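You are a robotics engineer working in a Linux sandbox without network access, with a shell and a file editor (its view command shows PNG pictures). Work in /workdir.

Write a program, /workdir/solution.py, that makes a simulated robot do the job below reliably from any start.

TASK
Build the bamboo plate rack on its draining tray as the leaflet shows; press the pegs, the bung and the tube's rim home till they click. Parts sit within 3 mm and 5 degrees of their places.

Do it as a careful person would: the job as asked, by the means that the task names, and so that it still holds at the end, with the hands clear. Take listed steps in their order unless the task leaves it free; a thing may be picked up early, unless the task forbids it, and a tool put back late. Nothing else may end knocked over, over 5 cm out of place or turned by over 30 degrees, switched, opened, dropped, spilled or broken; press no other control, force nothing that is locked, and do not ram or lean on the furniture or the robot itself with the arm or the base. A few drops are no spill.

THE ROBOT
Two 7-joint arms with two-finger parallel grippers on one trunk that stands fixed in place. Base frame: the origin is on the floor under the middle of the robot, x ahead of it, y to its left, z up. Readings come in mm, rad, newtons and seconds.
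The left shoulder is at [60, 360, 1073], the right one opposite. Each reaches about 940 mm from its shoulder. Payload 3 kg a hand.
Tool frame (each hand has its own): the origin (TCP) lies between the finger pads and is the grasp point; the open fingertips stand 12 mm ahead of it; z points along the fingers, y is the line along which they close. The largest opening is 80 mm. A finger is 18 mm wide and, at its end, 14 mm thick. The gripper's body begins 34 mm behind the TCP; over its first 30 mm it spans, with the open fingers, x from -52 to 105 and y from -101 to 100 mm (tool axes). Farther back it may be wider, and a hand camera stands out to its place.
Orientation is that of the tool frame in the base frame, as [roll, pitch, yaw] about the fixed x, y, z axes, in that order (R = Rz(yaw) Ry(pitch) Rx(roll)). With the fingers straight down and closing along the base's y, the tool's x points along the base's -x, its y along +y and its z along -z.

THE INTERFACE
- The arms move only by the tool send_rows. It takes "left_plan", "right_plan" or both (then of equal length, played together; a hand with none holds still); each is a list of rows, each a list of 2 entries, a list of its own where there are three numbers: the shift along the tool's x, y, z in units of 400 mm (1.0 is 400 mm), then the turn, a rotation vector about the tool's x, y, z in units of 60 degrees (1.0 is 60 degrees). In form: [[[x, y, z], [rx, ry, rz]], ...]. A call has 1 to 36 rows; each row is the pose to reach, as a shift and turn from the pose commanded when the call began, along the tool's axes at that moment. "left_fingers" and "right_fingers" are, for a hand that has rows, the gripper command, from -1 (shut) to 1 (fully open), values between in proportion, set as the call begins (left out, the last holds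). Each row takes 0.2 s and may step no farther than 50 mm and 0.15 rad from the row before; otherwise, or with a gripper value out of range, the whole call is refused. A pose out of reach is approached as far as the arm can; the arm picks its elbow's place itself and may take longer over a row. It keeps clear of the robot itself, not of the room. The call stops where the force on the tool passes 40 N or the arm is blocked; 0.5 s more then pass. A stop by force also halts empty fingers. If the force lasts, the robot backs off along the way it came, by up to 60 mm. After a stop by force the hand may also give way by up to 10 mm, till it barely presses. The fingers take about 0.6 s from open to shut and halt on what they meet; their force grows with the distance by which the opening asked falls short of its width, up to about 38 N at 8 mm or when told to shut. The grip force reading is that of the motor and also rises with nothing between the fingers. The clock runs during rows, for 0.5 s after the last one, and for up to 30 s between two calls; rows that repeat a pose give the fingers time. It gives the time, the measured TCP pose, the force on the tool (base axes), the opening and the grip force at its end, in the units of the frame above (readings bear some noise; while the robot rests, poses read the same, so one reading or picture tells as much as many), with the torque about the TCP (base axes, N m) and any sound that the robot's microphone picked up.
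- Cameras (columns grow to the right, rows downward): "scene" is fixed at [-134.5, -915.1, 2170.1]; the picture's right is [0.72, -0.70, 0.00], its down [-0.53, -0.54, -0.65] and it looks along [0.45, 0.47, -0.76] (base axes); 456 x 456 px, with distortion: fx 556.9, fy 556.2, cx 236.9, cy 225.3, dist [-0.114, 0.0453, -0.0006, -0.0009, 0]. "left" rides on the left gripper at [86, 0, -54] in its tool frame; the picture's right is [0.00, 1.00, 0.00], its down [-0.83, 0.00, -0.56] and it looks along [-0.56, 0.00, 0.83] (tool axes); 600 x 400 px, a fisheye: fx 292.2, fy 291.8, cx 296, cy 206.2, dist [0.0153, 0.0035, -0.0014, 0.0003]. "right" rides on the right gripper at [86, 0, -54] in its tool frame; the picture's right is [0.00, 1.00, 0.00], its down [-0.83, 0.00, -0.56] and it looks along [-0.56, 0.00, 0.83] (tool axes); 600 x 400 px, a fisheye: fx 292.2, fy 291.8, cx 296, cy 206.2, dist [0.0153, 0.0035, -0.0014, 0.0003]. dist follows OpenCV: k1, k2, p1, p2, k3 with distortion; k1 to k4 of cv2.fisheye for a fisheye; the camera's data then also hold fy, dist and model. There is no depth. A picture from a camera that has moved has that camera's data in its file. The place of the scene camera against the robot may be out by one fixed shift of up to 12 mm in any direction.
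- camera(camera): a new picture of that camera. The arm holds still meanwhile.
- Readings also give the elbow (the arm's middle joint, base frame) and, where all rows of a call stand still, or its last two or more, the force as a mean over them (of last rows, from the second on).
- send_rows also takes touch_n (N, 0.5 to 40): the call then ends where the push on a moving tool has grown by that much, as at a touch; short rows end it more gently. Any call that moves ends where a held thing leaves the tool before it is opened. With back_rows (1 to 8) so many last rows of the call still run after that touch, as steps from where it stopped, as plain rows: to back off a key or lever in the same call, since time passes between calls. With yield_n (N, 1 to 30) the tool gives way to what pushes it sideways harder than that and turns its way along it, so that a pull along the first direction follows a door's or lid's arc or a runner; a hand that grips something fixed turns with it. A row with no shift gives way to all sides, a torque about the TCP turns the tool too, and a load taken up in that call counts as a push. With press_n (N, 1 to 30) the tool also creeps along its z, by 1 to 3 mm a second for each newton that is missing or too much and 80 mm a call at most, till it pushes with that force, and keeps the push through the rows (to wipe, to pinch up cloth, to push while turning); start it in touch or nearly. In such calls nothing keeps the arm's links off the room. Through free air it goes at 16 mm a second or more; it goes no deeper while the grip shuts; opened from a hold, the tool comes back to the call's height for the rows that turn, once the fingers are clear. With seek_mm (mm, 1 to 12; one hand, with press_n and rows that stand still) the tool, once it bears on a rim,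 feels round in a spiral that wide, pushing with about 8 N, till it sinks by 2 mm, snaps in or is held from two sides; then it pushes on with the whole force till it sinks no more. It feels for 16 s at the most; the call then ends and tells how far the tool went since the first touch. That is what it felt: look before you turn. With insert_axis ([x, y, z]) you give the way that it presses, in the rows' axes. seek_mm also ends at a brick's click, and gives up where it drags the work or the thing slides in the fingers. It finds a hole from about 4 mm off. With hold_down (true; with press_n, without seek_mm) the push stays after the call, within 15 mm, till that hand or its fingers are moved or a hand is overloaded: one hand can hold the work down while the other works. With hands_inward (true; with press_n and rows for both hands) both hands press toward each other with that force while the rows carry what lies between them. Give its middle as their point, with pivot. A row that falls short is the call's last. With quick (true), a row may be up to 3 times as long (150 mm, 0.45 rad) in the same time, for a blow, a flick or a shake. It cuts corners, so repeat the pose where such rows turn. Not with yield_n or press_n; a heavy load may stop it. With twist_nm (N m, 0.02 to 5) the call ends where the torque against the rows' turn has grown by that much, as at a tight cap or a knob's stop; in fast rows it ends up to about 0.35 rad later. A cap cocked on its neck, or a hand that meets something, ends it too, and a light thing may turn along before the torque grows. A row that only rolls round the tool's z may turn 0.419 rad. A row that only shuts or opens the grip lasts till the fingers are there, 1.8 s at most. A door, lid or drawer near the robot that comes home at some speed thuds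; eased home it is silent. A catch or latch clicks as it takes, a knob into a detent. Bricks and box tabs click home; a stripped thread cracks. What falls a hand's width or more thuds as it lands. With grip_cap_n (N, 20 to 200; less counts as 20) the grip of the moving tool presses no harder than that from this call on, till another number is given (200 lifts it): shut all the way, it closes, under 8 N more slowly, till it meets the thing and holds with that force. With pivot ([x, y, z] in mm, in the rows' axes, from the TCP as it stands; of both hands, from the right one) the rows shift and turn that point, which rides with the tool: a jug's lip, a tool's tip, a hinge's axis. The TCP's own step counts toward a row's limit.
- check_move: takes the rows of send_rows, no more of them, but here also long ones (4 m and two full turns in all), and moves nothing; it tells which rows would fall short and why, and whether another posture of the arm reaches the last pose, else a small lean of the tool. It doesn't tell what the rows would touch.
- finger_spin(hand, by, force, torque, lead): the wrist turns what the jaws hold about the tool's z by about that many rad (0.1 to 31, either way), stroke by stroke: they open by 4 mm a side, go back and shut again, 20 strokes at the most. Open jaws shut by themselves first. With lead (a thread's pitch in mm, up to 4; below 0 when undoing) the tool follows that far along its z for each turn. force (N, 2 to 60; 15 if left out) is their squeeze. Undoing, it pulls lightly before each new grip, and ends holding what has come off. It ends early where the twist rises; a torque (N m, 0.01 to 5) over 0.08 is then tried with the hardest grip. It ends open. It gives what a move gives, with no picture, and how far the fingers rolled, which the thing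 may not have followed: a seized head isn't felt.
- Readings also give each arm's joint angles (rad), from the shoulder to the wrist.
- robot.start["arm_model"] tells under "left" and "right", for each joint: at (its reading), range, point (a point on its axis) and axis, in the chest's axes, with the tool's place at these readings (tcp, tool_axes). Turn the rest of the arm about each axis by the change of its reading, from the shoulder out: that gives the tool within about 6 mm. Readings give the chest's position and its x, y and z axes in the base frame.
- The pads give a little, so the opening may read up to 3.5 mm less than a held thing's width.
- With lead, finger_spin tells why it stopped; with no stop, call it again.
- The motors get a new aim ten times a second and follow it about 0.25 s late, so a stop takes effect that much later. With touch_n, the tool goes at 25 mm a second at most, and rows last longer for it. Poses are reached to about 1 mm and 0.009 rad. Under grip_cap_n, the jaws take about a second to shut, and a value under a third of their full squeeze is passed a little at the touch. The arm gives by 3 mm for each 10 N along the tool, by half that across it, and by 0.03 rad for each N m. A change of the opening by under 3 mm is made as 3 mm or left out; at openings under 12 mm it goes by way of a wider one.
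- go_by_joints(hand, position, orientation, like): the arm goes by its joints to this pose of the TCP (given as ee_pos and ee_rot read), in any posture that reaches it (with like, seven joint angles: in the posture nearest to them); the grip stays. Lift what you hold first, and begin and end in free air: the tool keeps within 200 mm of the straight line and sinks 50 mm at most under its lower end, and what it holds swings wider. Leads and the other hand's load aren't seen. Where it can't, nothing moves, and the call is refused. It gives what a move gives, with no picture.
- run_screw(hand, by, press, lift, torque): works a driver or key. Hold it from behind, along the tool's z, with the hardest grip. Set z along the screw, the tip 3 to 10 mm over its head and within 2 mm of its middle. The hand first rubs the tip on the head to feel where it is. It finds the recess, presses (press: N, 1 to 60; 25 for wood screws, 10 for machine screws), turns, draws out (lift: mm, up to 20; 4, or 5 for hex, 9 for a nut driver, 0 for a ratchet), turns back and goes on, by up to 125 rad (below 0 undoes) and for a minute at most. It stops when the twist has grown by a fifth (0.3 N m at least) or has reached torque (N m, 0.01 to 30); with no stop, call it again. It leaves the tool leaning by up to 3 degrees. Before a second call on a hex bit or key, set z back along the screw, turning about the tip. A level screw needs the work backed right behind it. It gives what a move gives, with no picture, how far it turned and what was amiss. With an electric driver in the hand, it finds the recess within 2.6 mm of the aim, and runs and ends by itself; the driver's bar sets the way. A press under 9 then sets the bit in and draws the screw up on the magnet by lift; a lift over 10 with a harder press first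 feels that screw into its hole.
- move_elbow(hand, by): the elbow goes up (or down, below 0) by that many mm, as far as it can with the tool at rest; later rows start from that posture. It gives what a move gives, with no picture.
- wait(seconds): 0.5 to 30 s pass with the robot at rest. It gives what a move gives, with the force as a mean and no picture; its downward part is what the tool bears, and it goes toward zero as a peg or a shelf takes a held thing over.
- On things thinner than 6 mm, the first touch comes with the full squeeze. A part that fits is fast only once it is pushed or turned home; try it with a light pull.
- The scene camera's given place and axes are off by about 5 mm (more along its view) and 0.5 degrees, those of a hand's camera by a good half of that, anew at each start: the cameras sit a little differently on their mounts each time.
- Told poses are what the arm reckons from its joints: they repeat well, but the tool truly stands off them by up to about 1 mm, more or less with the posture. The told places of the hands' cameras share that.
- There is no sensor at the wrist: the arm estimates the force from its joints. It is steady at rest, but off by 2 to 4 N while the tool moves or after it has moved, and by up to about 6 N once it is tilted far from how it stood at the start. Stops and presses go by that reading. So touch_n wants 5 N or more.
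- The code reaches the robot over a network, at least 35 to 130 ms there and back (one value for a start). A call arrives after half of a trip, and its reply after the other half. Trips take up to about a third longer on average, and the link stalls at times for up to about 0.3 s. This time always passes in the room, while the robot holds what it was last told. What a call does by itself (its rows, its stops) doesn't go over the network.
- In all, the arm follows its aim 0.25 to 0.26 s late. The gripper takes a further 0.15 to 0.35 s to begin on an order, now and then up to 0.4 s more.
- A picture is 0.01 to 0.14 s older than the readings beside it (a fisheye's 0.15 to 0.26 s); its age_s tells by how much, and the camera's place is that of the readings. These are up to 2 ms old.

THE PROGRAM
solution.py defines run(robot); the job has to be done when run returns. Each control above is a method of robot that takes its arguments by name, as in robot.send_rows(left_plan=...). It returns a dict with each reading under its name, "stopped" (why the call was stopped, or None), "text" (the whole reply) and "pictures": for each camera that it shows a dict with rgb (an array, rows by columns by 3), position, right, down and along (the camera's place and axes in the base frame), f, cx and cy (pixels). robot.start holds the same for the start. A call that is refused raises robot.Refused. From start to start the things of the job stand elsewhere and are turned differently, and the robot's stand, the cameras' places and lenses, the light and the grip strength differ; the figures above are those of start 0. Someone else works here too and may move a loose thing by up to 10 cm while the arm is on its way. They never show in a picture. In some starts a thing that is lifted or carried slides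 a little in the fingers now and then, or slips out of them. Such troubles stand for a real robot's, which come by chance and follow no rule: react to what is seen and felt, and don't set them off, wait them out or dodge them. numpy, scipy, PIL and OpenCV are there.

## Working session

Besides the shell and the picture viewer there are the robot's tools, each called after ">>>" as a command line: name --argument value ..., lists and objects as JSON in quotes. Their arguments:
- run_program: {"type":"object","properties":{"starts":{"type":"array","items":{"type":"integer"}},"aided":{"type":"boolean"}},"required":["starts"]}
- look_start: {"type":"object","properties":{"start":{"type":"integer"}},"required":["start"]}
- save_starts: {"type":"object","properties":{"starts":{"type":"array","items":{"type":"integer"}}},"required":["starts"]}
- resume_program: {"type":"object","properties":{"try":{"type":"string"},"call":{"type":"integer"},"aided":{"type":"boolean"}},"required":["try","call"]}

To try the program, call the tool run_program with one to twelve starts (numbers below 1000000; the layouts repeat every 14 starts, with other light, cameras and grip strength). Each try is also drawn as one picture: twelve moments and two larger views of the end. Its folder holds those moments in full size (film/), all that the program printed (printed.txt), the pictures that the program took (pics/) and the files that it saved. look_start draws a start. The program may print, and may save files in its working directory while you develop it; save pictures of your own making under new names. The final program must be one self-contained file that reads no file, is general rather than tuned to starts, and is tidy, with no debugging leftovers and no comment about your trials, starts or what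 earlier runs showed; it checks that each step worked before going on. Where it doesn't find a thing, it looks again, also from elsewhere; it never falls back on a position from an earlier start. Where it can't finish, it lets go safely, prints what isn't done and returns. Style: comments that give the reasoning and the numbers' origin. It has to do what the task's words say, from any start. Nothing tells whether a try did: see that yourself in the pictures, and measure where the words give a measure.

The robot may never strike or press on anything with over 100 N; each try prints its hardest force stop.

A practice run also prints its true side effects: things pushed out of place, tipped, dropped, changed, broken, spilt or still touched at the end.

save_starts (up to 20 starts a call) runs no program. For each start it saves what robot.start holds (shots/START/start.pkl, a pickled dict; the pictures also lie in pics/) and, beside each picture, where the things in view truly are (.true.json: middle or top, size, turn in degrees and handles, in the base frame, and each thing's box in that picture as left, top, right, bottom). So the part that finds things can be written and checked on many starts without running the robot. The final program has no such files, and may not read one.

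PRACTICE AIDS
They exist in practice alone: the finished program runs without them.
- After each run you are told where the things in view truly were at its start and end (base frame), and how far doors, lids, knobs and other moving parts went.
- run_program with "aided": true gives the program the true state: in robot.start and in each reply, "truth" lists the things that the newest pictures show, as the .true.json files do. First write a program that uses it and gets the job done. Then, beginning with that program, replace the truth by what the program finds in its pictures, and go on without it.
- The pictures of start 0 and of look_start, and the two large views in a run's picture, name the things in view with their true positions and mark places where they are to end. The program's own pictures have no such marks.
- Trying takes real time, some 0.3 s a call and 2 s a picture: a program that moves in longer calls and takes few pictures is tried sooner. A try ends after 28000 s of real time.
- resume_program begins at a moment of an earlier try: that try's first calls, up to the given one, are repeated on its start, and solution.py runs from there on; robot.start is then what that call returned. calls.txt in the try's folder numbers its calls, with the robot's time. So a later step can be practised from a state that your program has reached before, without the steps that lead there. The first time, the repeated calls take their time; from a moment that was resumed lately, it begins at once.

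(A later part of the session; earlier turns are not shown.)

```bash
cd /workdir && cat src/d_arm.py
```

```text
# ----------------------------------------------------------------------------
# The arms: reach, the room that a hand takes up, and moves.
# ----------------------------------------------------------------------------

FINGERS_DOWN = pose_of(pitch=180.0)
# Link lengths from arm_model: upper arm, forearm, and the wrist's offsets across and along the tool.
UPPER_ARM, FOREARM, WRIST_ACROSS, WRIST_ALONG = 326.6, 392.7, 88.0, 207.0
FULL_OPENING = 80.0


def tool_pose(position, yaw, tilt=0.0, roll=0.0):
    """At yaw 0 the camera is on the robot's side of the fingers; tilt above 0 raises the camera."""
    return pose_of(position, yaw, tilt, roll) @ FINGERS_DOWN


def hand_points(gap):
    """Points on the surface of the hand (tool frame), measured in pictures by the other hand."""
    def block(xs, ys, zs, step):
        axes = [np.linspace(*ends, int(abs(ends[1] - ends[0]) / step) + 2) for ends in (xs, ys, zs)]
        return np.stack(np.meshgrid(*axes), axis=-1).reshape(-1, 3)

    parts = [block(both(19), both(92), (-34, -34.1), 12), block(both(26), both(102), (-48, -48.1), 14),
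             block((-52, -28), both(16), (-43, -88), 16), block((80, 112), both(14), (-66, -78), 12),
             block((88, 100), both(14), (-47, -47.1), 10)]
    for sign in (-1, 1):
        inner = gap / 2
        parts.append(block(both(9), (sign * inner, sign * (inner + 14)), (-6, 4), 8))
        parts.append(block(both(9), (sign * inner, sign * (inner + 14)), (12, 12.1), 3))
        parts.append(block(both(9.5), (sign * (inner + 10), sign * (inner + 20)), (-18, -18.1), 8))
        parts.append(block(both(10), (sign * (inner + 8), sign * (inner + 26)), (-29, -29.1), 8))
    return np.unique(np.round(np.vstack(parts) * 2) / 2, axis=0)


class Arm:
    def __init__(self, link, side):
        self.link, self.side = link, side
        self.sign = 1 if side == "left" else -1
        model, start = link.robot.start["arm_model"][side], link.robot.start
        self.shoulder = np.array(start["chest position"]) + np.array(model["point"][0]) @ np.array(start["chest axes"])
        self.mount = Mount()
        self.aim = self.tool  # the commanded pose, which rows start from

    def reading(self, name):
        return self.link.reply[f"{self.side}_{name}"]

    @property
    def tool(self):
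        roll, pitch, yaw = np.degrees(self.reading("ee_rot"))
        return pose_of(self.reading("ee_pos"), yaw, pitch, roll)

    pose = tool  # a held thing rides on the tool

    @property
    def gap(self):
        return self.reading("finger_gap")

    def posture(self, tools):
        """Reach to spare (mm), wrist bend and roll to spare (degrees), and balls that cover the wrist.

        The arm is taken to lie in the plane of the shoulder and the tool's axis, where it reaches farthest.
        """
        axis, offset = tools[..., :3, 2], tools[..., :3, 3] - self.shoulder
        along = np.sum(offset * axis, axis=-1, keepdims=True)
        outward = unit(offset - along * axis)
        across = np.sum(offset * outward, axis=-1, keepdims=True)
        span = np.hypot(along - WRIST_ALONG, across - WRIST_ACROSS)
        at_wrist = np.arccos(np.clip((span ** 2 + FOREARM ** 2 - UPPER_ARM ** 2) / (2 * span * FOREARM), -1, 1))
        # The forearm's axis passes 12 degrees off the line from the elbow to the wrist.
        bend = np.arctan2(across - WRIST_ACROSS, along - WRIST_ALONG) - at_wrist - np.radians(12)
        roll = np.degrees(np.arctan2(np.sum(outward * tools[..., :3, 1], axis=-1),
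                                     -np.sum(outward * tools[..., :3, 0], axis=-1)))
        # The last joint turns from -119 to 209 degrees (mirrored on the left); the one before bends to -33.
        roll_spare = 164 - np.abs(wrapped(self.sign * roll - 45))
        tip, forearm = tools[..., :3, 3], np.cos(bend) * axis + np.sin(bend) * outward
        wrist, hinge = tip - WRIST_ALONG * axis - WRIST_ACROSS * outward, np.cross(axis, outward)
        balls = np.stack([tip - 140 * axis, tip - WRIST_ALONG * axis, wrist - 50 * hinge, wrist + 50 * hinge,
                          wrist - 90 * forearm, wrist - 180 * forearm], axis=-2)
        return (UPPER_ARM + FOREARM - span)[..., 0], np.degrees(bend[..., 0]) + 33, roll_spare, balls

    def angles(self, tool):
        """Yaw, tilt and roll, the yaw counted the way that the wrist can turn."""
        angles = Rotation.from_matrix((tool @ FINGERS_DOWN)[:3, :3]).as_euler("ZYX", degrees=True)
        offset = tool[:3, 3] - self.shoulder
        middle = np.degrees(np.arctan2(offset[1], offset[0])) - self.sign * 45
        angles[0] = middle + wrapped(angles[0] - middle)
        return angles

    def within_reach(self, tool, spare=12.0):
        """The pose, drawn toward the shoulder or pushed from it as far as reach and the wrist's bend demand."""
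        inward = unit((self.shoulder - tool[:3, 3]) * [1, 1, 0])
        for _ in range(100):
            reach, bend, _, _ = self.posture(tool)
            if reach >= spare and bend >= 6:
                break
            tool = shifted(tool, 2 * inward if reach < spare else -2 * inward)
        return tool

    def line(self, start, end, step=40.0, spare=None):
        """Poses on a straight way, close enough for rows; with spare, bent so as to stay within reach."""
        first, last = (np.r_[tool[:3, 3], self.angles(tool)] for tool in (start, end))
        count = max(1, int(np.ceil(max(np.linalg.norm((last - first)[:3]) / step,
                                       np.linalg.norm((last - first)[3:]) / 7.5))))
        way = [tool_pose(values[:3], *values[3:]) for values in np.linspace(first, last, count + 1)[1:]]
        if spare is None:
            return way
        way = [start] + [self.within_reach(tool, spare) for tool in way[:-1]] + [end]
        return [tool for pair in zip(way, way[1:]) for tool in self.line(*pair, step=step + 5)]

    def rows(self, way):
        """Poses as rows: shifts in units of 400 mm and turns in units of 60 degrees, in the tool's axes."""
        twists = [to_twist(inverse(self.aim) @ tool) for tool in way]
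        return [[list(twist[:3] / 400), list(twist[3:] / (np.pi / 3))] for twist in twists]

    def follow(self, way, opening=None, settle=0, **options):
        """Send the poses, 20 a call so that no call turns by half a turn; returns why it stopped, if it did."""
        way = list(way) + [way[-1]] * settle
        if opening is not None:
            options[f"{self.side}_fingers"] = float(np.clip(2 * opening / FULL_OPENING - 1, -1, 1))
        for first in range(0, len(way), 20):
            part = way[first:first + 20]
            step = to_twist(inverse(self.aim) @ part[0])
            if np.linalg.norm(step[:3]) > 49 or np.linalg.norm(step[3:]) > 0.148:
                return "the arm fell short of its way"
            stopped = self.link.call("send_rows", **{f"{self.side}_plan": self.rows(part)}, **options)["stopped"]
            # The commanded pose is never told. Readings scatter about it by 0.3 mm, so they only nudge
            # its estimate, unless a stop or a press has put it somewhere else.
            miss = to_twist(inverse(part[-1]) @ self.tool)
            near = not stopped and np.linalg.norm(miss[:3]) < 1.5 and np.linalg.norm(miss[3:]) < 0.012
            self.aim = part[-1] @ from_twist(0.3 * miss) if near else self.tool
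            if stopped:
                return stopped
        return None

    def move(self, goal, step=40.0, **options):
        return self.follow(self.line(self.aim, goal, step), **options)

    def set_fingers(self, opening):
        return self.follow([self.aim], opening, settle=4)

    @property
    def twisted(self):
        """Whether the elbow has drifted so far out of the arm's plane that joints may meet their ends."""
        return abs(self.reading("joint angles")[2]) > 0.8

    def untwist(self):
        """Back to the posture in that plane, for a tool that points down at yaw 0 in free air."""
        offset = self.tool[:3, 3] - self.shoulder
        heading = float(-self.sign * np.arctan2(offset[1], offset[0]))
        self.link.call("go_by_joints", hand=self.side, position=list(self.reading("ee_pos")),
                       orientation=list(self.reading("ee_rot")), like=[heading, 0.3, 0, 1.9, 0, 1.0, heading])
        self.aim = self.tool

    def picture(self):
        data = self.link.call("camera", camera=self.side)["pictures"][self.side]
        return Picture(data, self.tool, self.gap, self.mount)


class Link:
    """The robot, with its latest readings."""

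    def __init__(self, robot):
        self.robot, self.reply = robot, dict(robot.start)
        self.clicks = 0

    def call(self, name, **arguments):
        reply = getattr(self.robot, name)(**arguments)
        self.reply.update(reply)
        self.clicks += sum(line.startswith("heard") and ("snap" in line or "click" in line)
                           for line in reply["text"].splitlines())
        return reply
```

```bash
cd /workdir && cat src/e_plan.py
```

```text
# ----------------------------------------------------------------------------
# Planning: which hand takes a part, and how, so that it can also put it down.
# ----------------------------------------------------------------------------

# width: across the jaws; opening: of the jaws on the way in and out; tip: of the fingers above the part's underside;
# period: the turn after which it fits its seat again; entry: how far it sinks into the seat.
Grip = namedtuple("Grip", "width opening tip period entry")
GRIPS = {
    "foot": Grip(20.0, 38.0, 10.5, 180, BRACKET_TOP - TRAY_FLOOR),
    "rail": Grip(22.0, 42.0, 6.0, 180, FOOT_HEIGHT - FOOT_NOTCH_FLOOR + RAIL_NOTCH),
    "peg": Grip(13.0, 21.0, 56.0, 15, TENON),
    "bung": Grip(21.0, 38.0, 9.5, 15, BUNG_STEM),
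    "sieve": Grip(54.0, 68.0, 4.0, 15, SOCKET_TOP - TRAY_FLOOR),
    "tube": Grip(54.0, 72.0, 80.0, 15, SOCKET_TOP - TRAY_FLOOR - SIEVE_HEIGHT),
    "rim": Grip(59.6, 74.0, 2.0, 180, RIM_SKIRT),
}
BARS = ("foot", "rail")
TILTS = (0.0, 20.0, 27.0, 34.0, 40.0, 45.0)
LOOK_HEIGHT = 45.0  # of the tool above a grasp, for the picture before it
Plan = namedtuple("Plan", "cost arm hold roll")


def tip_depth(tilt):
    """How far the fingers' lowest corner (12 mm ahead, 9 mm aside) lies under the TCP."""
    return 12 * np.cos(np.radians(tilt)) + 9 * np.abs(np.sin(np.radians(tilt)))


def holds_of(kind):
    """Tool poses in the part's frame (by yaw, then all the rest), and how much less good each is."""
    offsets = np.arange(-90, 91, 15) if kind == "rail" else (-62, -15, 0, 15, 62) if kind == "foot" else [0]
    choices = list(itertools.product(TILTS, offsets))
    holds = np.array([tool_pose((offset, 0, GRIPS[kind].tip + tip_depth(tilt)), 0, tilt) for tilt, offset in choices])
    costs = np.array([0.3 * (tilt / 45) ** 2 + 0.5 * (offset / 90) ** 2 for tilt, offset in choices])
    turns = np.array([pose_of(yaw=yaw) for yaw in range(0, 360, 180 if kind in BARS else 15)])
    return turns[:, None] @ holds, costs


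def rolls_of(kind):
    """A bar at the end of the reach may be taken or set down leaning; 12 degrees gain 40 mm and still fit."""
    angles = (0, -6, 6, -12, 12) if kind in BARS else (0,)
    rolls = [pose_of((0, 0, 3 + 10 * abs(np.sin(np.radians(angle)))), roll=angle) @ pose_of((0, 0, -3))
             for angle in angles]
    return np.array(rolls), np.abs(angles) / 10


def shortfall(value, least, wish):
    """0 at the wish and above, 1 at the least that will do, endless below it."""
    return np.where(value < least, np.inf, np.maximum((wish - value) / (wish - least), 0) ** 2)


def rate(arm, tools, opening, scene):
    """How awkward each tool pose is for the arm, among these things."""
    shape, tools = tools.shape[:-2], tools.reshape(-1, 4, 4)
    cost = np.zeros(len(tools))
    for poses in (raised(tools, LOOK_HEIGHT), tools):
        reach, bend, roll, balls = arm.posture(poses)
        cost = np.maximum(cost, shortfall(reach, 4, 30) + shortfall(bend, 5, 15) + shortfall(roll, 22, 45))
    able = np.isfinite(cost)
    points = hand_points(opening)
    world = points @ tools[able, :3, :3].transpose(0, 2, 1) + tools[able, None, :3, 3]
    tips = points[:, 2] > -10
    # The fingertips work close to what carries the part, whose place is known best.
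    fixed = [thing for thing in scene if thing.lineage()[-1].kind == "tray" and thing.kind != "peg"]
    loose = [thing for thing in scene if thing not in fixed]
    near = np.minimum(clearance(world[:, tips], 0, fixed, 1.0), world[:, tips, 2].min(axis=1) - TABLE_Z)
    room = np.min([clearance(world[:, tips], 0, loose, 12.0), clearance(world[:, ~tips], 2, scene, 12.0),
                   world[:, ~tips, 2].min(axis=1) - 2 - TABLE_Z, clearance(balls[able], 62, scene, 12.0)], axis=0)
    cost[able] += np.where(near < 0.5, np.inf, shortfall(room, 2.5, 12))
    return cost.reshape(shape)


def rate_picks(arm, kind, pose, scene):
    """For each hold, the cost of taking a part from this pose, and the best roll to take it with."""
    (holds, costs), (rolls, roll_costs) = holds_of(kind), rolls_of(kind)
    rated = rate(arm, pose @ rolls[:, None, None] @ holds, GRIPS[kind].opening, scene) + roll_costs[:, None, None]
    return rated.min(axis=0) + costs, rolls[rated.argmin(axis=0)]


def rate_puts(arm, kind, pose, holds, scene):
    """For each of these holds, the cost of setting a part down at this pose, and the best roll and turn for it."""
    rolls, roll_costs = rolls_of(kind)
    turns = np.array([pose_of(yaw=yaw) for yaw in range(0, 360, GRIPS[kind].period)])
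    tools = pose @ rolls[:, None, None] @ turns[:, None] @ holds
    rated = (rate(arm, tools, GRIPS[kind].opening, scene) + roll_costs[:, None, None]).reshape(-1, len(holds))
    roll, turn = np.divmod(rated.argmin(axis=0), len(turns))
    return rated.min(axis=0), rolls[roll], turns[turn]


def rate_all_puts(arm, kind, pose, scene):
    """The same costs for all holds; those that differ by the part's period cost the same."""
    holds, _ = holds_of(kind)
    repeats = 360 // GRIPS[kind].period
    distinct = holds[:len(holds) // repeats]
    costs = rate_puts(arm, kind, pose, distinct.reshape(-1, 4, 4), scene)[0]
    return np.tile(costs.reshape(distinct.shape[:2]), (repeats, 1))


def cheapest(kind, picks, puts):
    """The best plan from each arm's costs of taking and of setting down."""
    plans = []
    for arm, (costs, rolls) in picks.items():
        total = costs + puts[arm]
        index = np.unravel_index(total.argmin(), total.shape)
        plans.append(Plan(total[index], arm, holds_of(kind)[0][index], rolls[index]))
    return min(plans, key=lambda plan: plan.cost)


def resting_places(kind, scene, table):
    """Free places on the table, in the zone that both arms reach."""
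    yaws = range(0, 180, 30) if kind in BARS else range(0, 180, 60) if kind == "rim" else (0,)
    for x, y, yaw in itertools.product(range(540, 821, 40), range(-320, 321, 40), yaws):
        thing = Thing(kind, pose_of((x, y, TABLE_Z), yaw))
        if inside(table, thing.points) > 20 and not overlaps(thing, scene, depth=-22.0):
            yield thing.pose


DETOUR = 2.0  # the cost of putting a part down on the way and taking it anew


def release_pose(seat):
    """Where a part is let go. The fingers don't fit into the socket, so the sieve falls the last 16 mm."""
    return raised(seat.pose, 16.0 * (seat.kind == "sieve" and seat.parent is not None))


def plan_move(arms, part, seat, scene, table):
    """How to take the part, and where to: its seat, or a resting place if no one hold serves both ends."""
    kind, scene = part.kind, [thing for thing in scene if thing is not part]
    picks = {arm: rate_picks(arm, kind, part.pose, scene) for arm in arms}
    puts = {arm: rate_all_puts(arm, kind, release_pose(seat), scene) for arm in arms}
    best, goal = cheapest(kind, picks, puts), seat
    least = DETOUR + min(costs.min() for costs, _ in picks.values()) + min(costs.min() for costs in puts.values())
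    if kind == "peg" or best.cost <= least:  # a peg does not stand safely by itself
        return best, goal
    places = sorted(resting_places(kind, scene, table), key=lambda pose: np.hypot(pose[0, 3] - 500, pose[1, 3]))
    for pose in places[:60]:
        first = cheapest(kind, picks, {arm: rate_all_puts(arm, kind, pose, scene) for arm in arms})
        if first.cost + DETOUR < best.cost:
            second = cheapest(kind, {arm: rate_picks(arm, kind, pose, scene) for arm in arms}, puts)
            if first.cost + second.cost + DETOUR < best.cost:
                best, goal = first._replace(cost=first.cost + second.cost + DETOUR), Thing(kind, pose)
    return best, goal


WALL_OPENING = 16.0


def wall_holds():
    """Pinches of the tray's wall away from brackets, boss and socket, the fingertips 1.5 mm over its floor."""
    x, y = np.array(TRAY_HALF) - 1.5
    spots = [(along, sign * y, 0) for along in (-90, -40, 10) for sign in (-1, 1)] + [(-x, 0, 90), (x, -20, 90)]
    return np.array([tool_pose((x, y, TRAY_FLOOR + 1.5 + tip_depth(tilt)), yaw + turn, tilt)
                     for (x, y, yaw), turn, tilt in itertools.product(spots, (0, 180), (0, 20, 34))])


def reach_cost(arms, seat, shift=(0, 0, 0)):
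    """How awkward a seat is by its distance alone."""
    return min(rate_all_puts(arm, seat.kind, shifted(release_pose(seat), shift), []).min() for arm in arms)


def plan_pull(arms, tray, seat, scene, table):
    """A short, free slide of the tray that brings the seat into reach: cost, arm, tool pose and shift."""
    others = [thing for thing in scene if tray not in thing.lineage()]
    tools, pulls = tray.pose @ wall_holds(), [(np.inf, None, None, None)]
    for length, heading in itertools.product((20, 32, 44, 60, 80), range(120, 241, 15)):
        shift = apply(pose_of(yaw=heading), (length, 0, 0))
        on_way = [Thing("tray", shifted(tray.pose, share * shift)) for share in (0.5, 1)]
        if inside(table, on_way[-1].points) < 5 or any(overlaps(thing, others, depth=-4.0) for thing in on_way):
            continue
        cost = reach_cost(arms, seat, shift) + (length / 60) ** 2
        for arm in arms if cost < min(pull[0] for pull in pulls) else ():
            rated = rate(arm, tools, WALL_OPENING, [thing for thing in scene if thing is not tray])
            rated = np.maximum(rated, rate(arm, shifted(tools, shift), WALL_OPENING, others))
            pulls.append((cost + rated.min(), arm, wall_holds()[rated.argmin()], shift))
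    return min(pulls, key=lambda pull: pull[0])
```

```bash
cd /workdir && cat src/f_job.py
```

```text
# ----------------------------------------------------------------------------
# The job.
# ----------------------------------------------------------------------------

COUNTS = {"tube": 1, "holder": 1, "rail": 2, "foot": 2, "bung": 1, "rim": 1, "sieve": 1}
PRESSED = ("bung", "peg", "rim")


class Trouble(Exception):
    """A step did not work."""


class Slipped(Trouble):
    """The held part has left the fingers."""


def miss_of(pose, goal):
    """Shift (mm) and turn (degrees) from a pose to its goal, in the goal's axes."""
    twist = to_twist(inverse(goal) @ pose)
    return twist[:3], np.degrees(twist[3:])


def note(*words):
    pass


class Job:
    def __init__(self, robot):
        self.link = Link(robot)
        self.arms = [Arm(self.link, side) for side in ("left", "right")]
        self.scene, self.tray, self.table = [], None, None
        self.working = None
        self.columns = {}  # of each peg in the holder

    # -- moving about ---------------------------------------------------------

    def held_by(self, arm):
        return [thing for thing in self.scene if thing.parent is arm]

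    def room_on(self, arm, way):
        """The least room that the hand and its load have at each of these poses."""
        held = self.held_by(arm)
        points = np.vstack([hand_points(arm.gap)] + [apply(thing.local, thing.shape.points[::4]) for thing in held])
        way = np.array(way)
        world = points @ way[:, :3, :3].transpose(0, 2, 1) + way[:, None, :3, 3]
        things = [thing for thing in self.scene if thing not in held]
        return np.min([clearance(world, 0, things), clearance(arm.posture(way)[3], 62, things),
                       world[..., 2].min(axis=1) - TABLE_Z], axis=0)

    def travel(self, arm, goal, opening=None, settle=2):
        """Up, across and down. A load is carried as low as is clear, so that it would not fall far."""
        if self.working not in (None, arm):  # one hand works at a time
            self.park(self.working)
        self.working = arm
        start = arm.aim
        if np.linalg.norm((goal - start)[:2, 3]) < 8:
            return self.go(arm, arm.line(start, goal, step=20), opening=opening, settle=settle)
        lowest = max(start[2, 3], goal[2, 3])
        if np.linalg.norm((goal - start)[:2, 3]) > 60 and not self.held_by(arm):
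            lowest = max(lowest, TABLE_Z + 150)  # over everything, wherever it may have been moved to
        for height in np.arange(lowest, lowest + 200, 12):
            ends = [raised(tool, height - tool[2, 3]) for tool in (start, goal)]
            ends = [arm.within_reach(tool, 4) if height > TABLE_Z + 140 else tool for tool in ends]
            if self.room_on(arm, [ends[0]] + arm.line(*ends, step=20, spare=12)).min() > 18:
                break
        way = arm.line(start, ends[0], step=25) + arm.line(*ends, spare=12) + arm.line(ends[1], goal, step=25)
        self.go(arm, way, opening=opening, settle=settle)

    def feel(self, arm, way, **options):
        """A move that may end early, at a touch; tells whether it did."""
        stopped = arm.follow(way, **options)
        for part in self.held_by(arm):
            if arm.gap < GRIPS[part.kind].width - 6:
                raise Slipped(f"the {part.kind} slipped out of the fingers")
        return stopped

    def go(self, arm, way, **options):
        """A move that has to arrive."""
        stopped = self.feel(arm, way, **options)
        shift, turn = miss_of(arm.tool, way[-1])
        if stopped or np.linalg.norm(shift) > 6 or np.linalg.norm(turn) > 3:
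            raise Trouble(stopped or "the arm fell short of its way")

    def rise(self, arm, by, step=23):
        self.feel(arm, arm.line(arm.aim, raised(arm.aim, by), step), settle=2)

    def park(self, arm):
        """High over the table's end: clear of the other arm, and far enough out not to fold over the shoulder."""
        self.travel(arm, tool_pose((660, arm.sign * 500, 990), 0), settle=0)
        if arm.twisted:
            arm.untwist()
        self.working = None

    # -- looking --------------------------------------------------------------

    def survey(self):
        """Look at the table from above and at the tray from three sides; find everything; calibrate the cameras."""
        pictures = []
        for arm in self.arms:
            self.park(arm)
        for arm in self.arms:
            for x, y, z, yaw, tilt in ((720, 470, 1010, -180, 34), (720, 260, 1010, -180, 34), (690, 50, 1010, -180, 34),
                                       (720, 40, 880, -180, 0), (720, 40, 880, -90, 0), (720, 40, 880, 0, 0)):
                self.travel(arm, tool_pose((x, arm.sign * y, z), arm.sign * yaw, tilt))
                pictures.append(arm.picture())
        self.take_stock(pictures)

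    def take_stock(self, pictures):
        self.tray = Thing("tray", np.eye(4))
        self.scene = [self.tray]
        search(pictures, self.tray, self.scene, candidates=2)
        self.calibrate(pictures, (10, 6, 4, 3))
        self.table = find_table(pictures)
        self.scene += filter(None, [find_leaflet(pictures)])
        for kind, count in COUNTS.items():
            for _ in range(count):
                thing = Thing(kind, np.eye(4))
                self.scene.append(thing)
                for index, at in enumerate(HOLDER_HOLES if kind == "holder" else []):
                    self.scene.append(Thing("peg", thing.pose @ pose_of((*at, PEG_IN_HOLDER)), parent=thing))
                    self.columns[self.scene[-1]] = index // 2
                if not search(pictures, thing, self.scene, self.table):
                    raise Trouble(f"no {kind}")
        self.calibrate(pictures, (4, 3, 2.5))
        note("surveyed", "all", pictures[-1])

    def calibrate(self, pictures, reaches):
        things = [lying_flat(thing) for thing in self.scene if thing.parent is None and thing.kind != "leaflet"]
        mounts = [Unknown(arm.mount, (3, 3, 5), 0.4, np.eye(4)) for arm in self.arms]
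        fit(pictures, things + mounts + [swaying(picture) for picture in pictures], self.scene, reaches)

    def refit(self, picture, thing):
        """Fit a thing at rest, with all that sits in it, to a near picture; tells whether it is there.

        It is first taken to be where it was: a wide search can lock on to shading in a poorly seen direction.
        """
        before, fits = thing.pose, []
        for shift, turn, reaches in ((0.7, 0.5, (9, 5, 3)), (10, 10, (24, 12, 6, 3))):
            thing.pose = before
            fit([picture], [lying_flat(thing, shift, turn)], self.scene, reaches)
            fits.append((agreement([picture], thing, self.scene, within=2.0)[0] - 0.1 * len(fits), thing.pose))
            if fits[-1][0] > 0.8:
                break
        share, pose = max(fits, key=lambda entry: entry[0])
        thing.pose = pose if share >= 0.5 else before
        note("refit", thing.kind, miss_of(thing.pose, before), [entry[0] for entry in fits], picture)
        return share >= 0.5

    def find_again(self, arm, thing):
        """Look for a thing from above where it was last seen, then from both sides."""
        pictures = []
        for dx, dy in ((0, 0), (-40, 100), (-40, -100)):
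            x, y = thing.middle[:2] + [dx - 45, dy]
            self.travel(arm, arm.within_reach(tool_pose((x, y, TABLE_Z + 170), 180, 34)), FULL_OPENING)
            pictures.append(arm.picture())
            found = thing.kind != "peg" and search(pictures, thing, self.scene, self.table)
            note("find", thing.kind, found, thing.pose[:3, 3], pictures[-1])
            if found:
                return
        raise Trouble(f"the {thing.kind} is nowhere to be seen")

    def still_there(self, arm, thing):
        """A near look before a grasp; where the thing has been moved, it is found anew."""
        root, expected = thing.lineage()[-1], thing.middle
        if not self.refit(arm.picture(), root):
            self.find_again(arm, root)
            return False
        return np.linalg.norm(thing.middle - expected) < 6

    def sight(self, arm, part, seat):
        """Fit the held part and its seat in one picture, so that the camera's errors cancel."""
        picture = arm.picture()
        self.refit(picture, self.tray)
        before = part.pose, seat.pose
        loose = (2.0, 2.0, 2.0) if part.kind in BARS else (2.0, 2.0, 0.3)
        unknowns = [swaying(picture), Unknown(part, loose, (1.0, 1.0, 1.0), pose_of(part.pose[:3, 3]))]
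        unknowns += [lying_flat(thing, 0.7, 0.4) for thing in seat.lineage()[1:]]
        fit([picture], unknowns, self.scene, (8, 4, 3, 2.5))
        note("sight", part.kind, miss_of(part.pose, before[0]), miss_of(seat.pose, before[1]),
             agreement([picture], part, self.scene), agreement([picture], self.tray, self.scene), picture)

    def sits(self, arm, part):
        """Whether a picture shows a part in the place where it was let go."""
        picture, place = arm.picture(), part.local.copy()
        self.refit(picture, self.tray)
        unknowns = [swaying(picture), lying_flat(self.tray, 3, 2), lying_flat(part, 1.5, 1, 1.5, 1.5)]
        fit([picture], unknowns, self.scene, (6, 3, 2.5))
        off = np.linalg.norm(apply(part.local, part.shape.points) - apply(place, part.shape.points), axis=1).max()
        note("placed", part.kind, off, miss_of(part.local, place), agreement([picture], part, self.scene), picture)
        flat = inverse(place) @ part.local
        part.local = place @ pose_of((*flat[:2, 3], 0), yaw_of(flat))
        return True

    # -- handling -------------------------------------------------------------

    def grasp(self, arm, tool, width):
        self.go(arm, arm.line(arm.aim, raised(tool, 32), step=10))
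        self.go(arm, arm.line(arm.aim, tool, step=4), touch_n=10)
        arm.set_fingers(0)
        note("gripped", arm.gap, miss_of(arm.tool, tool))
        if not width - 3.5 < arm.gap < width + 2:  # the pads give by up to 3.5 mm
            raise Trouble("the fingers did not close on what they should")

    def take(self, part, plan):
        arm, grip = plan.arm, GRIPS[part.kind]
        if arm.twisted:
            self.park(arm)
        self.travel(arm, raised(part.pose @ plan.roll @ plan.hold, LOOK_HEIGHT), grip.opening)
        if not self.still_there(arm, part):
            return False
        self.grasp(arm, part.pose @ plan.roll @ plan.hold, grip.width)
        part.pose = part.pose @ plan.roll
        part.attach(arm)
        self.go(arm, arm.line(arm.aim, raised(arm.aim, 18), step=6))
        return True

    def insert(self, arm, part, seat, place):
        """Lower the held part into its seat, feeling for the way in where it lands on the edge."""
        entry = GRIPS[part.kind].entry - (release_pose(seat) - seat.pose)[2, 3]

        def tool_at(height, askew=0.0):
            return raised(release_pose(seat), height) @ pose_of(yaw=askew) @ place @ inverse(part.local)

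        def height():
            return (arm.tool - tool_at(0))[2, 3]

        for seek in (2, 3, 4):
            # The arm ignores turns under half a degree, so a bar arrives turned by more and is then turned true.
            hover = tool_at(entry + 8, askew=1.5 * (part.kind in BARS))
            if part.kind in BARS:  # it would hide its own seat from the camera
                aside = seat.pose[:3, 1] * np.sign(seat.pose[:3, 1] @ (arm.shoulder - hover[:3, 3]))
                hover = shifted(hover, 30 * aside + 22 * UP)
            if seek > 2:
                self.rise(arm, 10)
            self.travel(arm, hover)
            self.sight(arm, part, seat)
            if part.kind in BARS:
                self.go(arm, arm.line(arm.aim, tool_at(entry + 30, askew=1.5), step=12))
            self.go(arm, arm.line(arm.aim, tool_at(entry + 2.5), step=10), settle=1)
            note("ready", miss_of(arm.tool, tool_at(0)))
            self.feel(arm, arm.line(arm.aim, tool_at(0 if part.kind == "sieve" else -2.5), step=1.1), touch_n=7)
            note("lowered", part.kind, height(), miss_of(part.pose, tool_at(0) @ part.local))
            inside_at = entry - 2.2 if part.kind in PRESSED else 1.6
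            if height() > inside_at:
                self.feel(arm, [arm.aim], settle=3, seek_mm=seek, press_n=9, insert_axis=list(-arm.tool[2, :3]))
                note("sought", part.kind, height(), miss_of(part.pose, tool_at(0) @ part.local))
            if height() < inside_at:
                return height()
        self.rise(arm, 15)
        raise Trouble(f"the {part.kind} does not go in")

    def put(self, arm, part, seat):
        """Set the held part into its seat or on the table, and let go; tells whether it clicked."""
        scene, clicks = [thing for thing in self.scene if thing is not part], self.link.clicks
        _, roll, turn = (values[0] for values in
                         rate_puts(arm, part.kind, release_pose(seat), inverse(part.local)[None], scene))
        tool = seat.pose @ roll @ turn @ inverse(part.local)
        if seat.parent is None:
            self.travel(arm, raised(tool, 8))
            self.feel(arm, arm.line(arm.aim, raised(tool, -4), step=1.5), touch_n=6)
        else:
            height = self.insert(arm, part, seat, roll @ turn)
            for force in (15, 24, 34) if part.kind in PRESSED else ():
                if force > 15 and (self.link.clicks > clicks or height < 1.2 and part.kind == "peg"):
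                    break
                # The arm gives by 0.3 mm a newton, and the stop comes a quarter of a second late.
                before = arm.tool[2, 3]
                self.feel(arm, arm.line(arm.aim, raised(arm.aim, -height - 0.6 * force - 3), step=1.2), touch_n=force)
                height += arm.tool[2, 3] - before
                note("pressed", part.kind, force, height, self.link.clicks - clicks)
        part.attach(seat.parent)
        part.pose = seat.pose @ turn
        arm.set_fingers(GRIPS[part.kind].opening)
        self.rise(arm, LOOK_HEIGHT)
        return self.link.clicks > clicks

    def pull_tray(self, seat):
        """Slide the tray nearer by its wall."""
        cost, arm, hold, shift = plan_pull(self.arms, self.tray, seat, self.scene, self.table)
        note("pull", cost, arm.side if arm else None, shift, hold[:3, 3] if arm else None)
        if cost >= reach_cost(self.arms, seat):
            return
        self.travel(arm, raised(self.tray.pose @ hold, LOOK_HEIGHT), WALL_OPENING)
        if self.still_there(arm, self.tray):
            self.grasp(arm, self.tray.pose @ hold, 3.0)
            self.feel(arm, arm.line(arm.aim, shifted(arm.aim, shift), step=4), touch_n=15)
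            self.tray.pose = shifted(self.tray.pose, (arm.tool - self.tray.pose @ hold)[:3, 3] * [1, 1, 0])
            arm.set_fingers(WALL_OPENING)
            self.rise(arm, LOOK_HEIGHT)
            self.still_there(arm, self.tray)

    def install(self, seat, parts):
        """Bring one of the parts to the seat; returns it and whether it clicked."""
        for _ in range(8):
            if reach_cost(self.arms, seat) > 1.5:
                self.pull_tray(seat)
            plans = [(*plan_move(self.arms, part, seat, self.scene, self.table), part) for part in parts]
            plan, goal, part = min(plans, key=lambda entry: entry[0].cost)
            arm = plan.arm
            note("plan", seat.kind, arm.side, plan.cost, arm.angles(part.pose @ plan.roll @ plan.hold), plan.hold[:3, 3], goal is seat)
            if not np.isfinite(plan.cost):
                raise Trouble(f"the {seat.kind} is out of reach")
            try:
                if not self.take(part, plan):
                    continue
                parts = [part]
                clicked = self.put(arm, part, goal)
                if goal is seat and self.sits(arm, part):
                    return part, clicked
            except Slipped:
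                note("SLIPPED", part.kind, part.pose[:3, 3])
                part.attach(None)
                part.pose = pose_of((*part.pose[:2, 3], TABLE_Z), yaw_of(part.pose))
                self.rise(arm, 60)
                self.find_again(arm, part)
        raise Trouble(f"the {seat.kind} would not go to its place")

    def loose(self, kind):
        return [thing for thing in self.scene if thing.kind == kind and thing.lineage()[-1] is not self.tray]

    def mount(self, kind, base, local):
        part, clicked = self.install(Thing(kind, base.pose @ local, parent=base), self.loose(kind))
        if kind in PRESSED and not clicked:
            raise Trouble(f"the {kind} did not click")
        return part

    def fill(self, rail):
        """Press five pegs home. A peg clicks in one hole only and slides through freely in the others.

        The holder keeps them in the order of the holes, but neither it nor the rail shows from which end.
        So a peg that stays silent is moved on, and each click or silence tells more about the order.
        """
        seats = [Thing("peg", rail.pose @ pose_of((x, 0, RAIL_HEIGHT - TENON)), parent=rail) for x in HOLE_XS]
        orders, silent, stray = [seats, seats[::-1]], set(), None
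        free = sorted(seats, key=lambda seat: -np.linalg.norm(seat.middle - self.arms[1].shoulder))
        while free:
            pairs = [(seat, peg) for seat in free for peg in ([stray] if stray else self.loose("peg"))
                     if (seat, peg) not in silent]
            pairs = [(seat, peg) for seat, peg in pairs
                     if any(order[self.columns[peg]] is seat for order in orders)] or pairs
            if not pairs:
                raise Trouble("a peg clicks in none of the free holes")
            seat = pairs[0][0]
            peg, clicked = self.install(seat, [peg for other, peg in pairs if other is seat])
            note("PEG", self.columns[peg], seats.index(seat), clicked)
            orders = [order for order in orders if (order[self.columns[peg]] is seat) == clicked]
            stray = None if clicked else peg
            if clicked:
                free.remove(seat)
            else:
                silent.add((seat, peg))

    def build(self):
        tray = self.tray
        self.mount("bung", tray, pose_of((*BOSS_AT, BOSS_TOP - BUNG_STEM)))
        for x in FOOT_XS:
            self.mount("foot", tray, pose_of((x, 0, TRAY_FLOOR), 90))
        height = TRAY_FLOOR + FOOT_NOTCH_FLOOR - RAIL_NOTCH
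        for rail in [self.mount("rail", tray, pose_of((RAIL_X, y, height))) for y in RAIL_YS]:
            self.fill(rail)
        self.mount("sieve", tray, pose_of((*SOCKET_AT, TRAY_FLOOR)))
        tube = self.mount("tube", tray, pose_of((*SOCKET_AT, TRAY_FLOOR + SIEVE_HEIGHT)))
        along = yaw_of(tray.pose) - yaw_of(tube.pose)
        self.mount("rim", tube, pose_of((0, 0, TUBE_HEIGHT - RIM_SKIRT), along))


def run(robot):
    job = Job(robot)
    try:
        job.survey()
        job.build()
        job.park(job.working)
        print("DONE")
    except Trouble as trouble:
        print("Not finished:", trouble)
```

```bash
cd /workdir && cat tmp/log.py tmp/resume.py dev.py v.py lg py truth.py; ls runs | tail -30; ls tmp
```

```text
# ---- development logging (not part of the final program) ----
import pickle, traceback
np.set_printoptions(precision=2, suppress=True, linewidth=200, legacy='1.25')
_log = open("log.txt", "w"); _shots = []; _job = []
def _fmt(w):
    if isinstance(w, (tuple, list)): return "(" + " ".join(_fmt(x) for x in w) + ")"
    if isinstance(w, (float, np.floating)): return "%.2f" % w
    if isinstance(w, Thing): return w.kind
    if isinstance(w, Picture): return "pic%d" % w.number
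    return str(w)
def _state():
    job = _job[0]
    return [(t.kind, t.pose, job.scene.index(t.parent) if t.parent in job.scene else (t.parent.side if isinstance(t.parent, Arm) else None)) for t in job.scene]
def note(*words):
    print(" ".join(_fmt(w) for w in words), file=_log, flush=True)
    for w in words:
        if isinstance(w, Picture):
            _shots.append(dict(what=words[0], kind=_fmt(words[1]), number=w.number, tool=w.tool, gap=w.gap_, mount=w.mount.local.copy(), sway=w.sway.local.copy(), scene=_state(),
                               mounts={a.side: a.mount.local.copy() for a in _job[0].arms}, table=_job[0].table, working=getattr(_job[0].working, 'side', None),
                               columns={_job[0].scene.index(t): c for t, c in _job[0].columns.items() if t in _job[0].scene}))
_call, _count = Link.call, [0]
def _logged(self, name, **a):
    try: r = _call(self, name, **a)
    except Exception as e:
        print("   REFUSED", name, e, file=_log, flush=True); raise
    _count[0] += 1
    if name != "camera":
        side = a.get("hand") or ("left" if "left_plan" in a else "right")
        extra = {k: v for k, v in a.items() if "plan" not in k and k not in ("insert_axis", "position", "orientation", "like")}
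        keys = ("mean force", "allow a turn", "time", "_ee_", "_ft_", "_finger_gap", "_grasp_force", "_joint", "_elbow", "chest")
        text = " | ".join(l for l in r["text"].splitlines() if not any(k in l.split(":")[0] for k in keys))
        text = text.replace("the force on the tool changed by as much as was asked; the commanded pose now lies on the row's line, as far along as the tool got", "TOUCH")
        text = text.replace("it sank and bears again, or is held from two sides; the commanded pose is now the measured one", "SANK").replace("tool went since the first touch", "went")
        extra = {k.replace(side + "_", ""): (round(v, 2) if isinstance(v, float) else v) for k, v in extra.items()}
        print("   #%d t%.1f %s %s n%d %s p%s F%s q3=%.2f gap%.1f %s" % (_count[0], r["time"], name[:4], side[0], len(a.get(side + "_plan", [])), extra or "",
              np.round(r[side + "_ee_pos"], 1), np.round(r[side + "_ft_force"], 1), r[side + "_joint angles"][2], r[side + "_finger_gap"], text), file=_log, flush=True)
    return r
Link.call = _logged
_picture = Arm.picture
def _numbered(self):
    p = _picture(self); p.number = _count[0]; p.gap_ = self.gap; return p
Arm.picture = _numbered
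_init = Job.__init__
def _keep(self, robot):
    _init(self, robot); _job.append(self)
Job.__init__ = _keep
_run = run
def run(robot):
    try: _run(robot)
    except Exception:
        traceback.print_exc(file=_log); print("CRASH", traceback.format_exc()[-300:])
    finally:
        _log.flush(); pickle.dump(_shots, open("shots.pkl", "wb"))


def restore(robot, folder, number):
    """development only: the job's state as it was at a logged picture"""
    start = pickle.load(open("/workdir/shots/0/start.pkl", "rb"))
    robot.start.setdefault("arm_model", start["arm_model"])
    job = Job(robot)
    shots = [s for s in pickle.load(open(f"/workdir/runs/{folder}/shots.pkl", "rb")) if s["number"] <= number]
    arms = {arm.side: arm for arm in job.arms}
    last = shots[-1]
    job.scene = [Thing(k, pose) for k, pose, _ in last["scene"]]
    for t, (k, pose, par) in zip(job.scene, last["scene"]):
        if par is not None: t.attach(arms[par] if isinstance(par, str) else job.scene[par])
    job.tray = job.scene[0]
    if "mounts" in last:
        for arm in job.arms: arm.mount.local = last["mounts"][arm.side]
        job.columns = {job.scene[i]: c for i, c in last["columns"].items()}; job.table = last["table"]; job.working = arms.get(last["working"])
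    else:
        arm = min(job.arms, key=lambda a: np.linalg.norm(a.tool - last["tool"])); arm.mount.local = last["mount"]; job.working = arm
        job.table = np.float32([[520, -600], [1000, -600], [1000, 600], [520, 600]])[:, None]
    _count[0] = number
    return job
import glob,os,json,sys
exec(''.join(open(f).read() for f in sorted(glob.glob('/workdir/src/*.py'))))
import geo
from geo import montage
np.set_printoptions(precision=2,suppress=True,linewidth=170)
MOUNTS={'left':Mount(),'right':Mount()}
CAM=np.eye(4); CAM[:3,:3]=Rotation.from_matrix(np.array([[0,1,0],[-.8272,0,-.5619],[-.5619,0,.8272]]).T).as_matrix(); CAM[:3,3]=[86,0,-54]
def pic(png,gap=80):
    d=geo.load(png); side='left' if 'left' in png else 'right'
    p=Picture(d,np.eye(4),gap,MOUNTS[side]); p.tool=p.told@inverse(CAM); p.hand.pose=p.tool; p.name=png; return p
def draw(p,things,others=(),scale=2,crop=None,reach=3,gain=1.0):
    im=cv2.resize(np.clip(p.rgb[:,:,::-1]*gain,0,255).astype(np.uint8),None,fx=scale,fy=scale,interpolation=cv2.INTER_CUBIC); allp=[]
    for t in things:
        e=find_edges(p,expected_edges(p,t,[o for o in list(things)+list(others) if o is not t]),reach)
        for q,n,o,f,pl in zip(e['pixels'],e['normals'],e['offset'],e['found'],e['plain']):
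            c=(0,255,0) if f and abs(o)<0.7 else (0,255,255) if f and abs(o)<1.3 else (0,0,255) if pl else (255,0,255)
            x=(q+.5)*scale-.5; cv2.circle(im,(int(x[0]*16),int(x[1]*16)),int(16*max(1,scale/3)),c,-1,cv2.LINE_AA,4); allp.append(x)
    if crop and allp:
        a=np.array(allp); lo=np.maximum(a.min(0)-crop,0).astype(int); hi=(a.max(0)+crop).astype(int); im=im[lo[1]:hi[1],lo[0]:hi[0]]
    return np.ascontiguousarray(im[::-1,::-1])
def show(t): return '%s %s yaw %.2f lean %.2f'%(t.kind,t.pose[:3,3],yaw_of(t.pose),lean_of(t.pose))
def fitdims(ps,make,x0,others=(),pose=None,prior=2.0,iters=4,reach=3):
    """least squares over free shape numbers; make(x) -> Thing with the same sample layout"""
    x=np.array(x0,float)
    for it in range(iters):
        t=make(x); rows=[];res=[];W=[]
        for p in ps:
            e=find_edges(p,expected_edges(p,t,list(others)),reach if it else reach+2); f=e['found']
            if not f.any(): continue
            eye=apply(inverse(t.pose),p.eye); P0,_=t.shape.edges_from(eye)
            from scipy.spatial import cKDTree
            J=[]
            for k in range(len(x)):
                y=x.copy(); y[k]+=1e-3; t2=make(y); P1,_=t2.shape.edges_from(apply(inverse(t2.pose),p.eye))
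                idx=cKDTree(P1).query(e['points'][f])[1]
                d=(p.project(apply(t2.pose,P1[idx]))-e['pixels'][f])/1e-3
                J.append(np.sum(d*e['normals'][f],1))
            J=np.array(J).T; ok=np.abs(J).max(1)<30
            rows.append(J[ok]); res.append(e['offset'][f][ok]); W.append(e['weight'][f][ok])
        J=np.vstack(rows); r=np.concatenate(res); w=np.concatenate(W); dx=np.zeros(len(x))
        for sc in (2,1,0.7,0.7):
            ww=w/(1+((r-J@dx)/sc)**2)**2
            A=J.T@(J*ww[:,None])+np.eye(len(x))/prior**2
            dx=np.linalg.solve(A,J.T@(ww*r)+(np.array(x0)-x)/prior**2)
        x+=dx
    return x,np.sqrt(np.diag(np.linalg.inv(A)))*0.5
import pickle
def shots(run):
    out=[]
    files=sorted(glob.glob(f'/workdir/runs/{run}*/shots.pkl')); folder=os.path.dirname(files[0])
    cams=[int(l.split()[0]) for l in open(folder+'/calls.txt') if l.strip().endswith('camera')]
    pngs=sorted([f for f in glob.glob(folder+'/pics/*.png') if '/000_' not in f],key=lambda f:int(os.path.basename(f).split('_')[0]))
    names=dict(zip(cams,pngs))
    for s in pickle.load(open(files[0],'rb')):
        f=names[s['number']]
        m=Mount(); m.local=s['mount']; p=Picture(geo.load(f),s['tool'],s['gap'],m); p.sway.local=s['sway']; p.name=f
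        scene=[Thing(k,pose) for k,pose,_ in s['scene']]
        for t,(k,pose,par) in zip(scene,s['scene']):
            t.held=isinstance(par,str)
            if isinstance(par,int): t.attach(scene[par])
        p.scene=scene; p.what=s['what']; p.kind=s['kind']; p.number=s['number']; out.append(p)
    return out
def view(run,numbers,scale=1.5,cols=2,gain=1.3):
    ps={p.number:p for p in shots(run)}; ims=[]
    for n in numbers:
        p=ps[n]; im=draw(p,[t for t in p.scene if t.kind!='leaflet'],scale=scale,gain=gain)
        cv2.putText(im,f'{n} {p.what} {p.kind}',(5,22),0,0.7,(0,0,255),2); ims.append(im)
    montage(ims,cols)
class FakeLink:
    def __init__(s):
        st=pickle.load(open('/workdir/shots/0/start.pkl','rb'))
        class R: start=st
        s.robot=R; s.reply=dict(st)
def fake_arms():
    l=FakeLink(); return [Arm(l,'left'),Arm(l,'right')]
def scene_of(run,index=-1):
    s=pickle.load(open(sorted(glob.glob(f'/workdir/runs/{run}*/shots.pkl'))[0],'rb'))[index]
    scene=[Thing(k,pose) for k,pose,_ in s['scene']]
    for t,(k,pose,par) in zip(scene,s['scene']):
        if isinstance(par,int): t.attach(scene[par])
    return scene
from dev import *
a=sys.argv[1:]; ns=[int(x) for x in a[1:]]
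view(a[0],ns,scale=1.5 if len(ns)<=4 else 1.0,cols=2 if len(ns)<=4 else 3)
#!/bin/sh
# compact log of a run
grep -v '^   #.*gap[0-9.]* $' /workdir/runs/$1*/log.txt | sed 's/^[^:]*log.txt://; s/stopped in row/row/; s/ ([a-z]* hand)//; s/  */ /g; s/\[ /[/g' | cut -c1-${2:-210}
#!/bin/sh
cd /workdir; PYTHONPATH=$PYTHONPATH:/workdir exec python3 "$@"
import json
def things(s):
    T={}
    for c in ['scene','left','right']:
        for t in json.load(open(f'/workdir/shots/{s}/pics/000_{c}.true.json'))['things']:
            T[(t['name'],tuple(t['centre']))]=t
    return [T[k] for k in sorted(T)]
010_start0
011_start0
012_start0
013_start0
014_start0
014_start1
014_start2
015_start1
016_start1
017_start1
018_start1
019_start0
020_start0
021_start1
022_start0
022_start2
022_start3
022_start4
023_start0
023_start2
023_start4
023_start5
023_start6
023_start7
024_start10
024_start11
024_start5
024_start6
024_start7
024_start9
a.png
corpus.py
exp1.py
exp2.py
exp3.py
log.py
m1.png
m2.png
resume.py
survey.py
t1.py
t2.py
t3.py
t4.py
t5.py
t6.py
t7.py
t8.py
t9.py
t_survey.py
```

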